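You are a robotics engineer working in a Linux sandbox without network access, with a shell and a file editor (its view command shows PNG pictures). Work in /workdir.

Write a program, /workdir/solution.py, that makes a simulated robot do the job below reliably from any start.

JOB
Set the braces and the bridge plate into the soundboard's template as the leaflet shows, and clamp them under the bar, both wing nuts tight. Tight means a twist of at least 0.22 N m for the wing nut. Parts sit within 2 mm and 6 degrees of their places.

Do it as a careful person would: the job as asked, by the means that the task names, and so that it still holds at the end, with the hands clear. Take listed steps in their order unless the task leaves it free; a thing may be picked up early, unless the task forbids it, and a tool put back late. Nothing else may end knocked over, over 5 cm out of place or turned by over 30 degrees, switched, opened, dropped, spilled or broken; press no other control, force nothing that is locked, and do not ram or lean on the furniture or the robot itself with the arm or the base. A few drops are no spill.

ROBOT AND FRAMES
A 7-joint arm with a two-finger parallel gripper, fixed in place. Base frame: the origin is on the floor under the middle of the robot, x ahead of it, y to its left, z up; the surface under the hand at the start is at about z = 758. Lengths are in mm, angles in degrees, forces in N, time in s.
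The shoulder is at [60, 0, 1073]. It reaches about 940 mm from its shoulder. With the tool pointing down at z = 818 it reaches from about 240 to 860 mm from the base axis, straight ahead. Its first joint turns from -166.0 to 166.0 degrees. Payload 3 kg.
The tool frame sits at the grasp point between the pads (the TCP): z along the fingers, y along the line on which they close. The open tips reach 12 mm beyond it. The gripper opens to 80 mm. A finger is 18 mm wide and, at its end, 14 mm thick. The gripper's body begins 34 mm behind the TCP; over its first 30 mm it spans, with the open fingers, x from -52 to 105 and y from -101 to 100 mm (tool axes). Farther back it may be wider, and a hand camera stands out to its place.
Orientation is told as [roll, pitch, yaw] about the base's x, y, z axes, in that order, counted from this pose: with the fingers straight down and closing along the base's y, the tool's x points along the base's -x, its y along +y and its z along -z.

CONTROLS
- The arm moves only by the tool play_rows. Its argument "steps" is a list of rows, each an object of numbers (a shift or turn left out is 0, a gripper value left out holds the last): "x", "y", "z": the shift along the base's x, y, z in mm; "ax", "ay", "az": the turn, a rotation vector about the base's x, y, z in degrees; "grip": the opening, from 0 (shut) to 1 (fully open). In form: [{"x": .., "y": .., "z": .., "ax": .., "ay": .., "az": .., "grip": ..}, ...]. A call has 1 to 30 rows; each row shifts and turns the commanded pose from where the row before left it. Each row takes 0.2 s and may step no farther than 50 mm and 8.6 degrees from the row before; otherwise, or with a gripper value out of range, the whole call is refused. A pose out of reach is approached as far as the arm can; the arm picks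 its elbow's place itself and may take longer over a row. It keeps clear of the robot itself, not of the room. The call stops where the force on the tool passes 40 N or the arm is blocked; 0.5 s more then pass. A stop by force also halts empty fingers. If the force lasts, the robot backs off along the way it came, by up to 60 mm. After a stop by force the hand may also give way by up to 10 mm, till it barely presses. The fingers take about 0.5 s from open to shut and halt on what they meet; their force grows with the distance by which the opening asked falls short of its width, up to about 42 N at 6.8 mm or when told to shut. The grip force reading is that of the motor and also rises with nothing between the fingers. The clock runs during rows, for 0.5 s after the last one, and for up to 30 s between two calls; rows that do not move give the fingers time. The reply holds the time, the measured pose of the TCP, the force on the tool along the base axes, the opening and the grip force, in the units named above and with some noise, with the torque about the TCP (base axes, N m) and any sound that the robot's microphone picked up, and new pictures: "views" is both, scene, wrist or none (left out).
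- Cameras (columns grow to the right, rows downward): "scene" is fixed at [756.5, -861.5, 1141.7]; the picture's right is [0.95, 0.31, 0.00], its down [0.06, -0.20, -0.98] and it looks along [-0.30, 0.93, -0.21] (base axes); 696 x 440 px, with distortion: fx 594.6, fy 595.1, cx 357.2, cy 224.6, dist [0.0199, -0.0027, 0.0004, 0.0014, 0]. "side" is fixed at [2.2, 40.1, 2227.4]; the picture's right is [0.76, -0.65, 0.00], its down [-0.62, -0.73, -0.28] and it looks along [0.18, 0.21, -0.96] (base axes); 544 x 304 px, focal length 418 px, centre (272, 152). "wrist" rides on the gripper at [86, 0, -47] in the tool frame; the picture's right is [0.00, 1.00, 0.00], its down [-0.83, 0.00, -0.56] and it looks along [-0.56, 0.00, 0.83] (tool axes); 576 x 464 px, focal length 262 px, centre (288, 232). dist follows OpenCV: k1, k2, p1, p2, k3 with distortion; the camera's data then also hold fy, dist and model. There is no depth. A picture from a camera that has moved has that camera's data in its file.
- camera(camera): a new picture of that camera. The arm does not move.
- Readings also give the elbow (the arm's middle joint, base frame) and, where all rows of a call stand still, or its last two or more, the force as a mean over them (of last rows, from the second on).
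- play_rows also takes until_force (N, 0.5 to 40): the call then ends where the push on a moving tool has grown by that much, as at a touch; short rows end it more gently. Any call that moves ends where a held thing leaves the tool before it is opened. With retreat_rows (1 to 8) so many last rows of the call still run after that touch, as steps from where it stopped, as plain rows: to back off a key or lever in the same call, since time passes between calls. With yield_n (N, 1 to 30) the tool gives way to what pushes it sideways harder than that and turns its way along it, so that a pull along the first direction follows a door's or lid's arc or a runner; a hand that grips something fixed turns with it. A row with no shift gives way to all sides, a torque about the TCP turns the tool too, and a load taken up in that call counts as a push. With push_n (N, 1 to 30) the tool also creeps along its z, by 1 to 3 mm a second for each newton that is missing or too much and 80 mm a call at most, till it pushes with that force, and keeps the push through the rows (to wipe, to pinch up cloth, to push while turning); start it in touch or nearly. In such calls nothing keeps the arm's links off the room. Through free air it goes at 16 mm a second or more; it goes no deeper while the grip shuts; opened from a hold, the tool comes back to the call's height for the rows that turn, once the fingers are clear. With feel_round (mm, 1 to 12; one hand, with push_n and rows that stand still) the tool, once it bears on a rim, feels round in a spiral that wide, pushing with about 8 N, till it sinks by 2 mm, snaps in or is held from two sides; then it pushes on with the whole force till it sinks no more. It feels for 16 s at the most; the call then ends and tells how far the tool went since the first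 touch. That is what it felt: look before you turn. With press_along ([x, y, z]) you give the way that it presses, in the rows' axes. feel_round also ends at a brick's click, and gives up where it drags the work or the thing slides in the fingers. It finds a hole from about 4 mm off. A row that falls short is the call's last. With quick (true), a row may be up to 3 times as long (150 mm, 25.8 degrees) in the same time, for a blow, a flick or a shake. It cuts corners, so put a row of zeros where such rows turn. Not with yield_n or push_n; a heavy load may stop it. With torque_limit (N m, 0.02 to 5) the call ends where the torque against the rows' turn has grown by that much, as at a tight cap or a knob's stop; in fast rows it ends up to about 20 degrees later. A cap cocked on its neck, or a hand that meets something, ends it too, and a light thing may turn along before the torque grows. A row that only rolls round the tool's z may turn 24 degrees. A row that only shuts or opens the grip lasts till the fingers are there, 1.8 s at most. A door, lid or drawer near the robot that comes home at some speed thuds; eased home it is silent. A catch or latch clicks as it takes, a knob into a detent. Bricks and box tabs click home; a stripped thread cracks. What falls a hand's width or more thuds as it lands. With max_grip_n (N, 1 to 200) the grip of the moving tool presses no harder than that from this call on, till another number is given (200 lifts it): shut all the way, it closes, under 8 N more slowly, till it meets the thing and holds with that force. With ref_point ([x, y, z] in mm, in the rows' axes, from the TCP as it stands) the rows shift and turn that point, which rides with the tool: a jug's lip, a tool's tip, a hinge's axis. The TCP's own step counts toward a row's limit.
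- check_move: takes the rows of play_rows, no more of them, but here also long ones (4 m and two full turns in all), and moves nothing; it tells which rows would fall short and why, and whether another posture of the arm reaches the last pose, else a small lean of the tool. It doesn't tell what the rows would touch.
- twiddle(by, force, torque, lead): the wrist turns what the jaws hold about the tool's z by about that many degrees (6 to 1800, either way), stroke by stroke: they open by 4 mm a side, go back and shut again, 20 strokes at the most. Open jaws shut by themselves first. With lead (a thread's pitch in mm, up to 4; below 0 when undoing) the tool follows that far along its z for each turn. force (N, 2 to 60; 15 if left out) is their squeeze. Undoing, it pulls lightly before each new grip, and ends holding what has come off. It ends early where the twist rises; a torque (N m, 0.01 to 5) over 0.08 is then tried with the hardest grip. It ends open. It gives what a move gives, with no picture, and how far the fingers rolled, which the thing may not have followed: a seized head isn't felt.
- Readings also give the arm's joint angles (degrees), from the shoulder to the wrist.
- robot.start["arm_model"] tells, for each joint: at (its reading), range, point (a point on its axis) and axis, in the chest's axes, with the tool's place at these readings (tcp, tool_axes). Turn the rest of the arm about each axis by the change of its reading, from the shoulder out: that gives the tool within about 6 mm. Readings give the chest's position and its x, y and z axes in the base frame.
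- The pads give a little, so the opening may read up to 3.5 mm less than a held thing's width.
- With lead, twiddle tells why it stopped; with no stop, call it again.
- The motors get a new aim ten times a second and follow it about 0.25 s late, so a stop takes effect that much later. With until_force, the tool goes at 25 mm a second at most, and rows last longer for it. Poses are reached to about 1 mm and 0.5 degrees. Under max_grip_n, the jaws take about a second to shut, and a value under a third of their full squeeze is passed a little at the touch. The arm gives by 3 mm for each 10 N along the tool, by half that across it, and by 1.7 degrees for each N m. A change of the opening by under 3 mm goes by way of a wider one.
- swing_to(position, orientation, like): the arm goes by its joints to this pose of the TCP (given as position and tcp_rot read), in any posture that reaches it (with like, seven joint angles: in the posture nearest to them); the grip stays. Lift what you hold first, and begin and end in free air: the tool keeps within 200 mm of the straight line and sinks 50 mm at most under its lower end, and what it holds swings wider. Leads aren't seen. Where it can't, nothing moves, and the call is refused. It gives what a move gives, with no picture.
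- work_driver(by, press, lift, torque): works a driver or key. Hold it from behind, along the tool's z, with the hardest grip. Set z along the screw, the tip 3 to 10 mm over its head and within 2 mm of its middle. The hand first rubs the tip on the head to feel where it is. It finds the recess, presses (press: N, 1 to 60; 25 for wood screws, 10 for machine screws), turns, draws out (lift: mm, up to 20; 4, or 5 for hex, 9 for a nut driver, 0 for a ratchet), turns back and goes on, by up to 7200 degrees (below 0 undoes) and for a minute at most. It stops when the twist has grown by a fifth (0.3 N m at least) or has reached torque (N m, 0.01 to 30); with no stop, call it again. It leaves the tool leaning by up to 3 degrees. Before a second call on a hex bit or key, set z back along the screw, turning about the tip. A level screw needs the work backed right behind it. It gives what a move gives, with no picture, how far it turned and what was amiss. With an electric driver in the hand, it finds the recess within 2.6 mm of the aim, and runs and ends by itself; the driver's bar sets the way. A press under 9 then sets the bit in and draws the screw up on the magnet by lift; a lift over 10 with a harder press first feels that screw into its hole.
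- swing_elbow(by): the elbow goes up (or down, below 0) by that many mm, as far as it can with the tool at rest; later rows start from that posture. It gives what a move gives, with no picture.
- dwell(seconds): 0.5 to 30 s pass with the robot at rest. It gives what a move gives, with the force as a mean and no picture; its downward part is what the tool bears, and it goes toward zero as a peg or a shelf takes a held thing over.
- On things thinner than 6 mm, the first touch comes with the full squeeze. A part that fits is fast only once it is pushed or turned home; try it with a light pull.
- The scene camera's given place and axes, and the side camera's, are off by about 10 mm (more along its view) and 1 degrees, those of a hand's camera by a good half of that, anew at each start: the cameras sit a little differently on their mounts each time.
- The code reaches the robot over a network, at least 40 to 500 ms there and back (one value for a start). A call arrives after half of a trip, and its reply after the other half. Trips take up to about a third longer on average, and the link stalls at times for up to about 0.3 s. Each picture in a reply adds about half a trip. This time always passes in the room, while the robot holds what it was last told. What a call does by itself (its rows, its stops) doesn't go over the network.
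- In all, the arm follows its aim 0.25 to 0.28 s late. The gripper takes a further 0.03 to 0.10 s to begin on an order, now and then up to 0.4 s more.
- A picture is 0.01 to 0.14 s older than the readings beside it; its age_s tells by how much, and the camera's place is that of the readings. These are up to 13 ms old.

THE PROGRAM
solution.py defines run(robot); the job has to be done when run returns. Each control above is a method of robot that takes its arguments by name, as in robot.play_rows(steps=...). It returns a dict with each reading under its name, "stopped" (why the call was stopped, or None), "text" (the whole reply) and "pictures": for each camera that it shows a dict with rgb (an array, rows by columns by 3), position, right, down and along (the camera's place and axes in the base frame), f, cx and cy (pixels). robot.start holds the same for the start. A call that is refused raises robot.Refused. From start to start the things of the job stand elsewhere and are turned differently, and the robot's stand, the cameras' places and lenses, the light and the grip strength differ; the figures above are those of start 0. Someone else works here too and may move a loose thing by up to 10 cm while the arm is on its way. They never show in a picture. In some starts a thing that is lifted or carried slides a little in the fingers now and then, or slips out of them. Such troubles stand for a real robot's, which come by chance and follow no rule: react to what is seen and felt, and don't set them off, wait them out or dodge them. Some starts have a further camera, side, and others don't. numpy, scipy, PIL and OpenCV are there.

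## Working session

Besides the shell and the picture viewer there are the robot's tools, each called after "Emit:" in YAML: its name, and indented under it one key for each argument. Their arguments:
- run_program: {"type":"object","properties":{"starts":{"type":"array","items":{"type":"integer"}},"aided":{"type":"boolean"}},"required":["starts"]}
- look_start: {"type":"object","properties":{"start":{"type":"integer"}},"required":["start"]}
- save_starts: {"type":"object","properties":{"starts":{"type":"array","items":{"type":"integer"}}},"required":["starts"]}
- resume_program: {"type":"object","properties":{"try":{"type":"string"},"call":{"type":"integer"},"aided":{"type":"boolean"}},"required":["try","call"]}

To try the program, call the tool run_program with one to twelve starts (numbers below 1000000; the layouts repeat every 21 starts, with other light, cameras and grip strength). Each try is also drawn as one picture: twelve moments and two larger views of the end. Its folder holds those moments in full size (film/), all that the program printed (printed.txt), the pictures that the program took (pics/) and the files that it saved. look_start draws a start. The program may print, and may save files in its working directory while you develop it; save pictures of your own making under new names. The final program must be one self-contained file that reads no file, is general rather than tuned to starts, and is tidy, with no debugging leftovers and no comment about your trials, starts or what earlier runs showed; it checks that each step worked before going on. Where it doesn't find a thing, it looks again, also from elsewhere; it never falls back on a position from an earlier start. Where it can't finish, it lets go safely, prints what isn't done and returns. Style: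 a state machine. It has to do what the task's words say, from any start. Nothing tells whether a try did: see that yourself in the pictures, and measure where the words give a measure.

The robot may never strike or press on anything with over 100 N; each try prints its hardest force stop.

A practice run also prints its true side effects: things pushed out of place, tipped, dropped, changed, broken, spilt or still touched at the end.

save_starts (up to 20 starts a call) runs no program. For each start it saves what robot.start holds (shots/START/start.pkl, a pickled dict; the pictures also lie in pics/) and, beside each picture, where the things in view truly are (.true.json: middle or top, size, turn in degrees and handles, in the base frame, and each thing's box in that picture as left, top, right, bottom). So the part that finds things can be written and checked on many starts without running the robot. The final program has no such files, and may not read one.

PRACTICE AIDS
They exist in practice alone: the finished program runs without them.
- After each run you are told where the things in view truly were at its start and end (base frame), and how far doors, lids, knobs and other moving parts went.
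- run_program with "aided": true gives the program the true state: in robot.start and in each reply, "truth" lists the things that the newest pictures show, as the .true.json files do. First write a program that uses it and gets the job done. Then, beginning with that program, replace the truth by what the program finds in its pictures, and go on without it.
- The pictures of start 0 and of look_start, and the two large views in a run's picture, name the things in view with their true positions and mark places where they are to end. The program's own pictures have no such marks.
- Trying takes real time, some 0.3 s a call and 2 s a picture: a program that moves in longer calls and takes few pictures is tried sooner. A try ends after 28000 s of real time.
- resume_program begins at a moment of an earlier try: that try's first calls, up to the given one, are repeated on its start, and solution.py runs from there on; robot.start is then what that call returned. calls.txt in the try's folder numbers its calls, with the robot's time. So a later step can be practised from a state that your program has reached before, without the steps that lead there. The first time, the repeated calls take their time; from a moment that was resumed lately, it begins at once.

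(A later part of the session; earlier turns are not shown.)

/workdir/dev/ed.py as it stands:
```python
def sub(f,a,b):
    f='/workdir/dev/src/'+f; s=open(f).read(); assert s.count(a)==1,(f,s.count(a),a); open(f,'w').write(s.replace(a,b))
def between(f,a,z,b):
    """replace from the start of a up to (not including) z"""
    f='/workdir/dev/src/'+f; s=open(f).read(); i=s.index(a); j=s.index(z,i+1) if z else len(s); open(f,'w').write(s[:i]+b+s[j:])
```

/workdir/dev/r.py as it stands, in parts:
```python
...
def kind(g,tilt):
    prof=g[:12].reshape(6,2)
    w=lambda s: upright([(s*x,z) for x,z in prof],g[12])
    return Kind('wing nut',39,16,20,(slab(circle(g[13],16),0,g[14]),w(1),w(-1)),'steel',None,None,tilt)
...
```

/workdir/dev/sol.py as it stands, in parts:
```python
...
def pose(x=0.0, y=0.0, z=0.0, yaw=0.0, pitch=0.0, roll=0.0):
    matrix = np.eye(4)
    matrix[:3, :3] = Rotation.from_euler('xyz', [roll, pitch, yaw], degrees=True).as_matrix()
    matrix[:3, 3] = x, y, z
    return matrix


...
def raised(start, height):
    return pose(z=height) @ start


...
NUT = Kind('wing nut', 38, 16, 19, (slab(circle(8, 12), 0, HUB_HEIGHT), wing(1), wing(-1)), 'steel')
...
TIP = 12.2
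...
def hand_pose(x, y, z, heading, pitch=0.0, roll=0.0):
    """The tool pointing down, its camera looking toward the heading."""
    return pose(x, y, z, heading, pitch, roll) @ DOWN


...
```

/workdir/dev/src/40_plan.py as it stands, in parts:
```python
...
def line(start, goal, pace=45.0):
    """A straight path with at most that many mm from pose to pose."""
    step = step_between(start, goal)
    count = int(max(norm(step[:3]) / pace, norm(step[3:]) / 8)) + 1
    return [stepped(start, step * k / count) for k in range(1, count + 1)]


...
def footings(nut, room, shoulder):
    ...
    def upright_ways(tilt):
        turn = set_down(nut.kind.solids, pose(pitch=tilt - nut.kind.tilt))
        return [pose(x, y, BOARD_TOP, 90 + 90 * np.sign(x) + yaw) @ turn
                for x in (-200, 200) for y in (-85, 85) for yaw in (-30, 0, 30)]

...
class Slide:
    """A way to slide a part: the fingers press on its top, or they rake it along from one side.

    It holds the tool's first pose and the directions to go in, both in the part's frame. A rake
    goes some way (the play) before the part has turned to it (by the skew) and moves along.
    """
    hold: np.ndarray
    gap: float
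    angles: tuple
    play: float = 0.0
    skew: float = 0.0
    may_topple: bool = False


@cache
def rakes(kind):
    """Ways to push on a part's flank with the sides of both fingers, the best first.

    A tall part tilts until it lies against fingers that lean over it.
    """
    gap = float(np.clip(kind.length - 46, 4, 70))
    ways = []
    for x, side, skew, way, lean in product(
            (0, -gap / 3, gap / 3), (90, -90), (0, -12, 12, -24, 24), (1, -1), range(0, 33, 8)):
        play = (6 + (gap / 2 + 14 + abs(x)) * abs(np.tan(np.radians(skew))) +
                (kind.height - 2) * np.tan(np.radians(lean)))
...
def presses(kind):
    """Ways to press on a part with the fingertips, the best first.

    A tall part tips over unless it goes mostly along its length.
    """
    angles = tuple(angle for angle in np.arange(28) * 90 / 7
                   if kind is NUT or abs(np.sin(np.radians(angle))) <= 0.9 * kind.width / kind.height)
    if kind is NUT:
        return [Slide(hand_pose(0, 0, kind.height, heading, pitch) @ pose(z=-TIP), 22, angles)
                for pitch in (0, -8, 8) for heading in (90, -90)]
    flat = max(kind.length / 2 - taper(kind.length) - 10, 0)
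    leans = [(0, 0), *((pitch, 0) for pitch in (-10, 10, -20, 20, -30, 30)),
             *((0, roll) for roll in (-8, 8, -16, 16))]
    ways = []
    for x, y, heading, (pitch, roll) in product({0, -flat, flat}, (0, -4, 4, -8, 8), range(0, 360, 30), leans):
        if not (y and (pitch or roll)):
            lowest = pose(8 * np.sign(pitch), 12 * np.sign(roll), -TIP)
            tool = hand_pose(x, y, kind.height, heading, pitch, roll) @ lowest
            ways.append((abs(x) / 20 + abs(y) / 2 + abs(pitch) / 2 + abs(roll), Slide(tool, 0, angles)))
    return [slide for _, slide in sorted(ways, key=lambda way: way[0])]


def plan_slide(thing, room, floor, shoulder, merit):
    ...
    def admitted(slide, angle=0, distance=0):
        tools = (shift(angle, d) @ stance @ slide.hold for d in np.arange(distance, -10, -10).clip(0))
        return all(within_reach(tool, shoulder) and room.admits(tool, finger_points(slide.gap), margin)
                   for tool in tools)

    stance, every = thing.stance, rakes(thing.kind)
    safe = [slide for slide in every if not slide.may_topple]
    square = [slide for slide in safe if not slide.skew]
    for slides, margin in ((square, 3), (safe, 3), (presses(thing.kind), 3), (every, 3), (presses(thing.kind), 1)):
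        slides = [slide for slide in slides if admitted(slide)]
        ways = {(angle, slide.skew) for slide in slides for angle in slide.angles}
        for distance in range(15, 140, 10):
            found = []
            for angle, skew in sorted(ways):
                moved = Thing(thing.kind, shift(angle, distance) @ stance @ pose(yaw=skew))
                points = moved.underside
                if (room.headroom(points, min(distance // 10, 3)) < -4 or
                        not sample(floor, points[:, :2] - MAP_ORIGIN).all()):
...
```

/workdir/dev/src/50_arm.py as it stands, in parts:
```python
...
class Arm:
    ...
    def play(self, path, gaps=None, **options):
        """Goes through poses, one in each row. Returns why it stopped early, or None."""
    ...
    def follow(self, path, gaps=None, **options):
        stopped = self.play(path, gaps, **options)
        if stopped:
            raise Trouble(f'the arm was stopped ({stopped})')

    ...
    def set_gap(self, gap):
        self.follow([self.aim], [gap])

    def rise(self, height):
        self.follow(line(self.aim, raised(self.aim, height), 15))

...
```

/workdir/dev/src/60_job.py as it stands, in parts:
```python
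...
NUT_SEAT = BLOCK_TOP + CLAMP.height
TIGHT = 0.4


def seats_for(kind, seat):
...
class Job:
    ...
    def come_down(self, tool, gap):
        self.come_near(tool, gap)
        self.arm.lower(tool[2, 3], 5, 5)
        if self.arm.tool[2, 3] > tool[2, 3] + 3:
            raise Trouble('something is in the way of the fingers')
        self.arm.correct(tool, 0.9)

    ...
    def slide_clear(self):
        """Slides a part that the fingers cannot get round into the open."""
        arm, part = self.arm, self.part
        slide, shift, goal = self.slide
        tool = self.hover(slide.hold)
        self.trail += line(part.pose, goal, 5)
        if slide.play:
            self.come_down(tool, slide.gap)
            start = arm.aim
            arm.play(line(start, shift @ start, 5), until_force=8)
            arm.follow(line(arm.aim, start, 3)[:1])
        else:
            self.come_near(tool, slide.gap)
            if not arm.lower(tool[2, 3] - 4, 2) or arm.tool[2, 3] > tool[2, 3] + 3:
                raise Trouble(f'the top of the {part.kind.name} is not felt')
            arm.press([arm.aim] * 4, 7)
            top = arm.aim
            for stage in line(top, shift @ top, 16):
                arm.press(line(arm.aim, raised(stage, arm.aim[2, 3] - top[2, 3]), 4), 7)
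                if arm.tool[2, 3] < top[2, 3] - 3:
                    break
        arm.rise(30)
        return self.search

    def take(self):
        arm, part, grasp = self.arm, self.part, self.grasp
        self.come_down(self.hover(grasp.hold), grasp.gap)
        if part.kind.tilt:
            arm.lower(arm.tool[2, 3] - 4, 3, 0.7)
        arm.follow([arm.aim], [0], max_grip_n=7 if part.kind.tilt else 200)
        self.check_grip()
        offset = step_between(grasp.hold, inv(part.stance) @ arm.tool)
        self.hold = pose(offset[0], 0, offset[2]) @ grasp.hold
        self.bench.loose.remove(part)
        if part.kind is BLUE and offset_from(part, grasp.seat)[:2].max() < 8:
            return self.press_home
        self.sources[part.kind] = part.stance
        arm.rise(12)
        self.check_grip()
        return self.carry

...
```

View /workdir/dev/t.png

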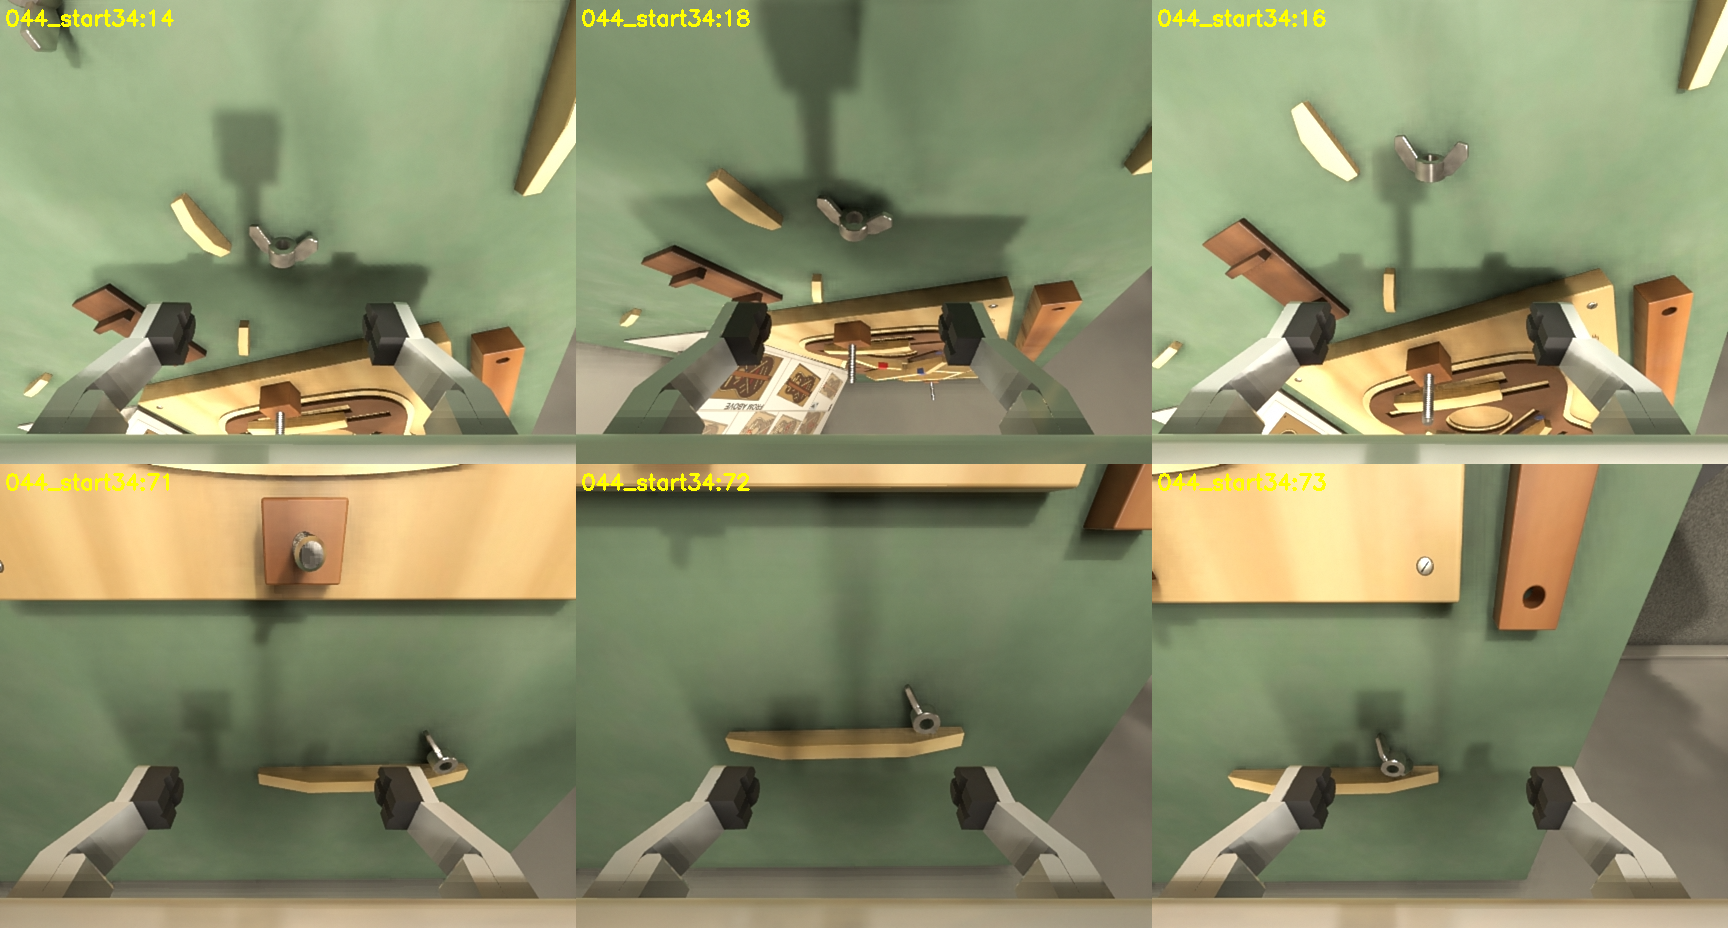

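```bash
cd /workdir && python3 - <<'EOF'
import sys; sys.path.insert(0,'dev')
from ed import *
sub('40_plan.py','for x in (-200, 200) for y in (-85, 85) for yaw','for x in (-193, 193) for y in (-90, 90) for yaw')
sub('40_plan.py','''    """A way to slide a part: the fingers press on its top, or they rake it along from one side.
''','''    """A way to slide a part: the fingers pinch it, press on its top, or rake it along from one side.
''')
sub('40_plan.py','''    may_topple: bool = False


''','''    may_topple: bool = False
    pinch: bool = False


def pinches():
    """Ways to drag a nut by the ends of both wings, or by the faces of one."""
    ends = [(hand_pose(0, y, 10, heading + skew), 46)
            for y, skew in ((0, 0), (0, -14), (0, 14), (-4, 0), (4, 0)) for heading in (90, -90)]
    faces = [(hand_pose(x, 0, 8, heading), 12) for x in (-20, 20) for heading in (0, 180)]
    return [Slide(tips @ pose(pitch=pitch) @ pose(z=-TIP), gap, tuple(range(0, 360, 15)), pinch=True)
            for pitch in (0, -12, 12) for tips, gap in ends + faces]


''')
sub('40_plan.py','''    for slides, margin in ((square, 3), (safe, 3), (presses(thing.kind), 3), (every, 3), (presses(thing.kind), 1)):
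''','''    from_above = pinches() if thing.kind is NUT else presses(thing.kind)
    for slides, margin in ((square, 3), (safe, 3), (from_above, 3), (every, 3), (from_above, 1)):
''')
between('40_plan.py','''    angles = tuple(angle for angle in np.arange(28)''','''    flat = max(''','''    angles = tuple(angle for angle in np.arange(28) * 90 / 7
                   if abs(np.sin(np.radians(angle))) <= 0.9 * kind.width / kind.height)
''')
sub('60_job.py','''            arm.follow(line(arm.aim, start, 3)[:1])
        else:
''','''            arm.follow(line(arm.aim, start, 3)[:1])
        elif slide.pinch:
            self.come_down(tool, slide.gap)
            arm.grip(LIGHT_GRIP)
            arm.play(line(arm.aim, raised(shift @ arm.aim, 1), 5), until_force=8)
            arm.set_gap(slide.gap)
        else:
''')
sub('60_job.py','arm.follow([arm.aim], [0], max_grip_n=7 if part.kind.tilt else 200)','arm.grip(LIGHT_GRIP if part.kind.tilt else FULL_GRIP)')
sub('60_job.py','TIGHT = 0.4\n','TIGHT = 0.4\nLIGHT_GRIP, FULL_GRIP = 7, 200\n')
sub('50_arm.py','''    def rise(self''','''    def grip(self, force):
        self.follow([self.aim], [0], max_grip_n=force)

    def rise(self''')
EOF
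python3 dev/build.py log; dev/lg.sh 040_start41 | sed -n '/^take blue/,/^take long/p' | head -70; grep "choose blue" -A1 runs/040_start41/log.txt | grep part
```

```text
take blue-marked cross brace t 186.4 pic 23
 fit take/hover blue-marked [-0.12 0.27 0. -0. -0. -0.03] 0.58 pics [23]
 play take/come_down/lower [ 0.53 1.62 0.24 0.14 0.14 -0.07] F [-0.42 0.28 0.1 ] gap 15.9
seat blue-marked cross brace t 224.3 pic 24
 play seat/push_in/lower in row 11: TOUCH [ 0.11 -0.8 7.17 -0.03 -0.27 0.21] F [-0.92 -0.07 1.6 ] gap 6.7
 play seat/push_in/press {'push_n': 8, 'press_along': [0, 0, -1], 'feel_round': 3} [ 0.25 0.61 2.87 -0.95 -0.62 -0.15] F [-0.93 0.32 7.08] gap 6.7
 play seat/push_in/lower in row 3: TOUCH [-0.03 0.75 3.37 -1.16 -0.69 -0.16] F [ 1.7 -3.11 2.5 ] gap 6.7
 play seat/push_in/press {'push_n': 8, 'press_along': [0, 0, -1], 'feel_round': 3} in row 2: SANK [ 0.67 0.19 3.77 -0.45 -0.41 0.18] F [ 1.08 -1.68 7.09] gap 6.7
 fit check_seated blue-marked [ 1.29 0.59 4.3 0.04 -2.34 -0. ] 0.87 pics [24, 25]
search blue-marked cross brace t 263.8 pic 26
 trace blue-marked from [-2.34 21.27 24.34] to [-2.34 21.27 24.34] -45 -> [-0.4 21.06 29.96] [ -1.58 -5.14 -43.91] 0.23 pics [26, 27, 28]
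 fit search blue-marked [ 1.28 0.34 4.47 -0.14 -2.37 0. ] 0.87 pics [26, 27, 28]
 part [-2.02 20.54 24.97] -45 grasp (([10. , 0. , 17.7]), 180, ([0., 0.]), 20, (0.0)) 
take blue-marked cross brace t 275.1 pic 29
 fit take/hover blue-marked [-0.2 -0.02 0. -0. 0. -0.01] 0.62 pics [29]
 play take/come_down/lower [ 0.05 0.18 -0.09 -0.15 -0.05 -0.28] F [ 1.13 0.71 -0.8 ] gap 20.6
press_home blue-marked cross brace t 295.3 pic 30
 play press_home [ 0.7 -0.72 6.16 0.37 -0.1 0.22] F [ 0.57 0. -0.2 ] gap 7.1
 play press_home/push_in/lower in row 3: TOUCH [-0.37 -0.37 5.26 0.37 -0.1 0.22] F [-0.28 -0. 0.5 ] gap 7.1
 play press_home/push_in/press {'push_n': 8, 'press_along': [0, 0, -1], 'feel_round': 3} [ 0.06 -0.37 3.86 0.51 0.32 0.82] F [ 0.21 -0.37 7.69] gap 7.1
 play press_home [0.34 0.06 3.96 0.08 0.46 0.72] F [-1.34 -2.48 6.5 ] gap 7.1
 play press_home/push_in/lower in row 2: TOUCH [ 0.62 -0.09 4.16 0.08 0.04 0.72] F [0.21 0.35 3. ] gap 7.1
 play press_home/push_in/press {'push_n': 8, 'press_along': [0, 0, -1], 'feel_round': 3} in row 2: SANK [ 0.41 -0.58 4.06 0.16 -0.18 0.02] F [-2.6 0.47 7.62] gap 7.1
 TROUBLE the blue-marked cross brace does not go into its place
recover blue-marked cross brace t 323.5 pic 30
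 play recover/clear_hand/lower in row 4: TOUCH [ 0.71 0.99 18. 0. 0. -0.1 ] F [-0.14 0.28 0.1 ] gap 7.1
search blue-marked cross brace t 342.7 pic 30
 trace blue-marked from [-282.23 -25.02 13.79] to [-282.23 -25.02 13.79] 91 -> [-281.77 -23.79 -0.44] [-0.08 -0.02 91.25] 0.91 pics [30, 31, 32]
inspect blue-marked cross brace t 358.4 pic 33
 fit inspect red-marked c [-1.01 -2.13 5.88 -1.49 0.39 0.05] 0.33 pics [33, 34, 36, 35]
 fit inspect bridge plate [-0.39 0.58 -0.23 -0.94 -0.32 0.08] 0.74 pics [34, 33, 35]
search red-marked cross brace t 380.0 pic 37
 trace red-marked c from [ -3.16 -21.21 20.5 ] to [ -3.16 -21.21 20.5 ] 45 -> [ -6.36 -17.95 24.13] [25.66 -0.05 45.03] LYING 0.89 pics [37, 38, 39]
 fit search red-marked c [-5.11 -1.72 -3.73 1.29 0.71 0.1 ] 0.09 pics [37, 38, 39]
 part [ -6.36 -17.95 24.13] 45 grasp (([ 0. , 0. , 14.2]), 180, ([0., 0.]), 28, (2.0)) 
take red-marked cross brace t 394.1 pic 40
 fit take/hover red-marked c [-0.52 0.12 -0. -0. 0. -0.01] 0.56 pics [40]
 play take/come_down/lower [ 0.74 1. -1.44 -0.07 0.22 -0.22] F [-0.14 -0.14 -0.5 ] gap 28.4
 TROUBLE the red-marked cross brace is not between the fingers
recover red-marked cross brace t 414.6 pic 41
search red-marked cross brace t 418.5 pic 41
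 trace red-marked c from [ -6.36 -17.95 24.13] to [ -6.36 -17.95 24.13] 45 -> [ -3.24 -20.97 19.71] [-0.69 -0.02 45.05] 0.86 pics [41, 42, 43]
 fit search red-marked c [ 0.12 0.24 -0.79 -0.67 -0.02 0.05] 0.86 pics [41, 42, 43]
 part [-281.77 -23.79 -0.44] 91 grasp (([-6.7 , 0. , 18.83]), 180, ([-0., -8.]), 16, (7.0)) 
take blue-marked cross brace t 429.4 pic 44
 fit take/hover blue-marked [-0.24 0.41 -0. 0. 0. -0.03] 0.6 pics [44]
 play take/come_down/lower [-0.11 0.41 -0.1 0.19 -0.06 0.26] F [-0.63 -1.63 0.2 ] gap 16.1
seat blue-marked cross brace t 464.6 pic 45
 play seat/push_in/lower in row 11: TOUCH [ 0.37 -0.28 7.15 0.08 0. -0.22] F [-0.21 -0.07 0.7 ] gap 7.0
 play seat/push_in/press {'push_n': 8, 'press_along': [0, 0, -1], 'feel_round': 3} [ 0.16 -0.35 -0.95 -0.2 -0.28 1.18] F [0.47 0.18 6.95] gap 7.0
 fit check_seated blue-marked [ 0.32 0.06 -0.5 0.04 0.02 0.3 ] 0.86 pics [45, 46]
 part [-250.07 -70.41 0. ] -88 grasp (([-25. , 0. , 17.7]), 0, ([0., 0.]), 16, (3.5)) 
take long tone bar t 499.6 pic 47
   part [-277.22  -12.13    0.  ] 91 grasp (array([53.3 ,  0.  , 18.83]), 180, array([-0., -8.]), 20, np.float64(18.4)) slide (0.0, 0.0, array([0., 0.]), array([ -6.26, -13.63])) cpu 2
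   part [-282.11  -24.06   -0.24] 91 grasp (array([-6.7 ,  0.  , 18.83]), 180, array([-0., -8.]), 16, np.float64(7.0)) slide False cpu 0
   part [-2.02 20.54 24.97] -45 grasp (array([10. ,  0. , 17.7]), 180, array([0., 0.]), 20, np.float64(0.0)) slide False cpu 0
   part [-281.77  -23.79   -0.44] 91 grasp (array([-6.7 ,  0.  , 18.83]), 180, array([-0., -8.]), 16, np.float64(7.0)) slide False cpu 0
```

```bash
cd /workdir && wc -l dev/src/* && ls runs | tail -20
```

```text
  310 dev/src/10_model.py
  242 dev/src/20_view.py
  291 dev/src/30_fit.py
   96 dev/src/35_trace.py
  444 dev/src/40_plan.py
  139 dev/src/50_arm.py
  532 dev/src/60_job.py
 2054 total
033_start29
033_start30
039_start114
039_start117
039_start134
039_start138
039_start149
039_start165
039_start175
039_start188
040_start31
040_start33
040_start34
040_start38
040_start41
040_start47
042_start33
042_start38
043_start34
044_start34
```

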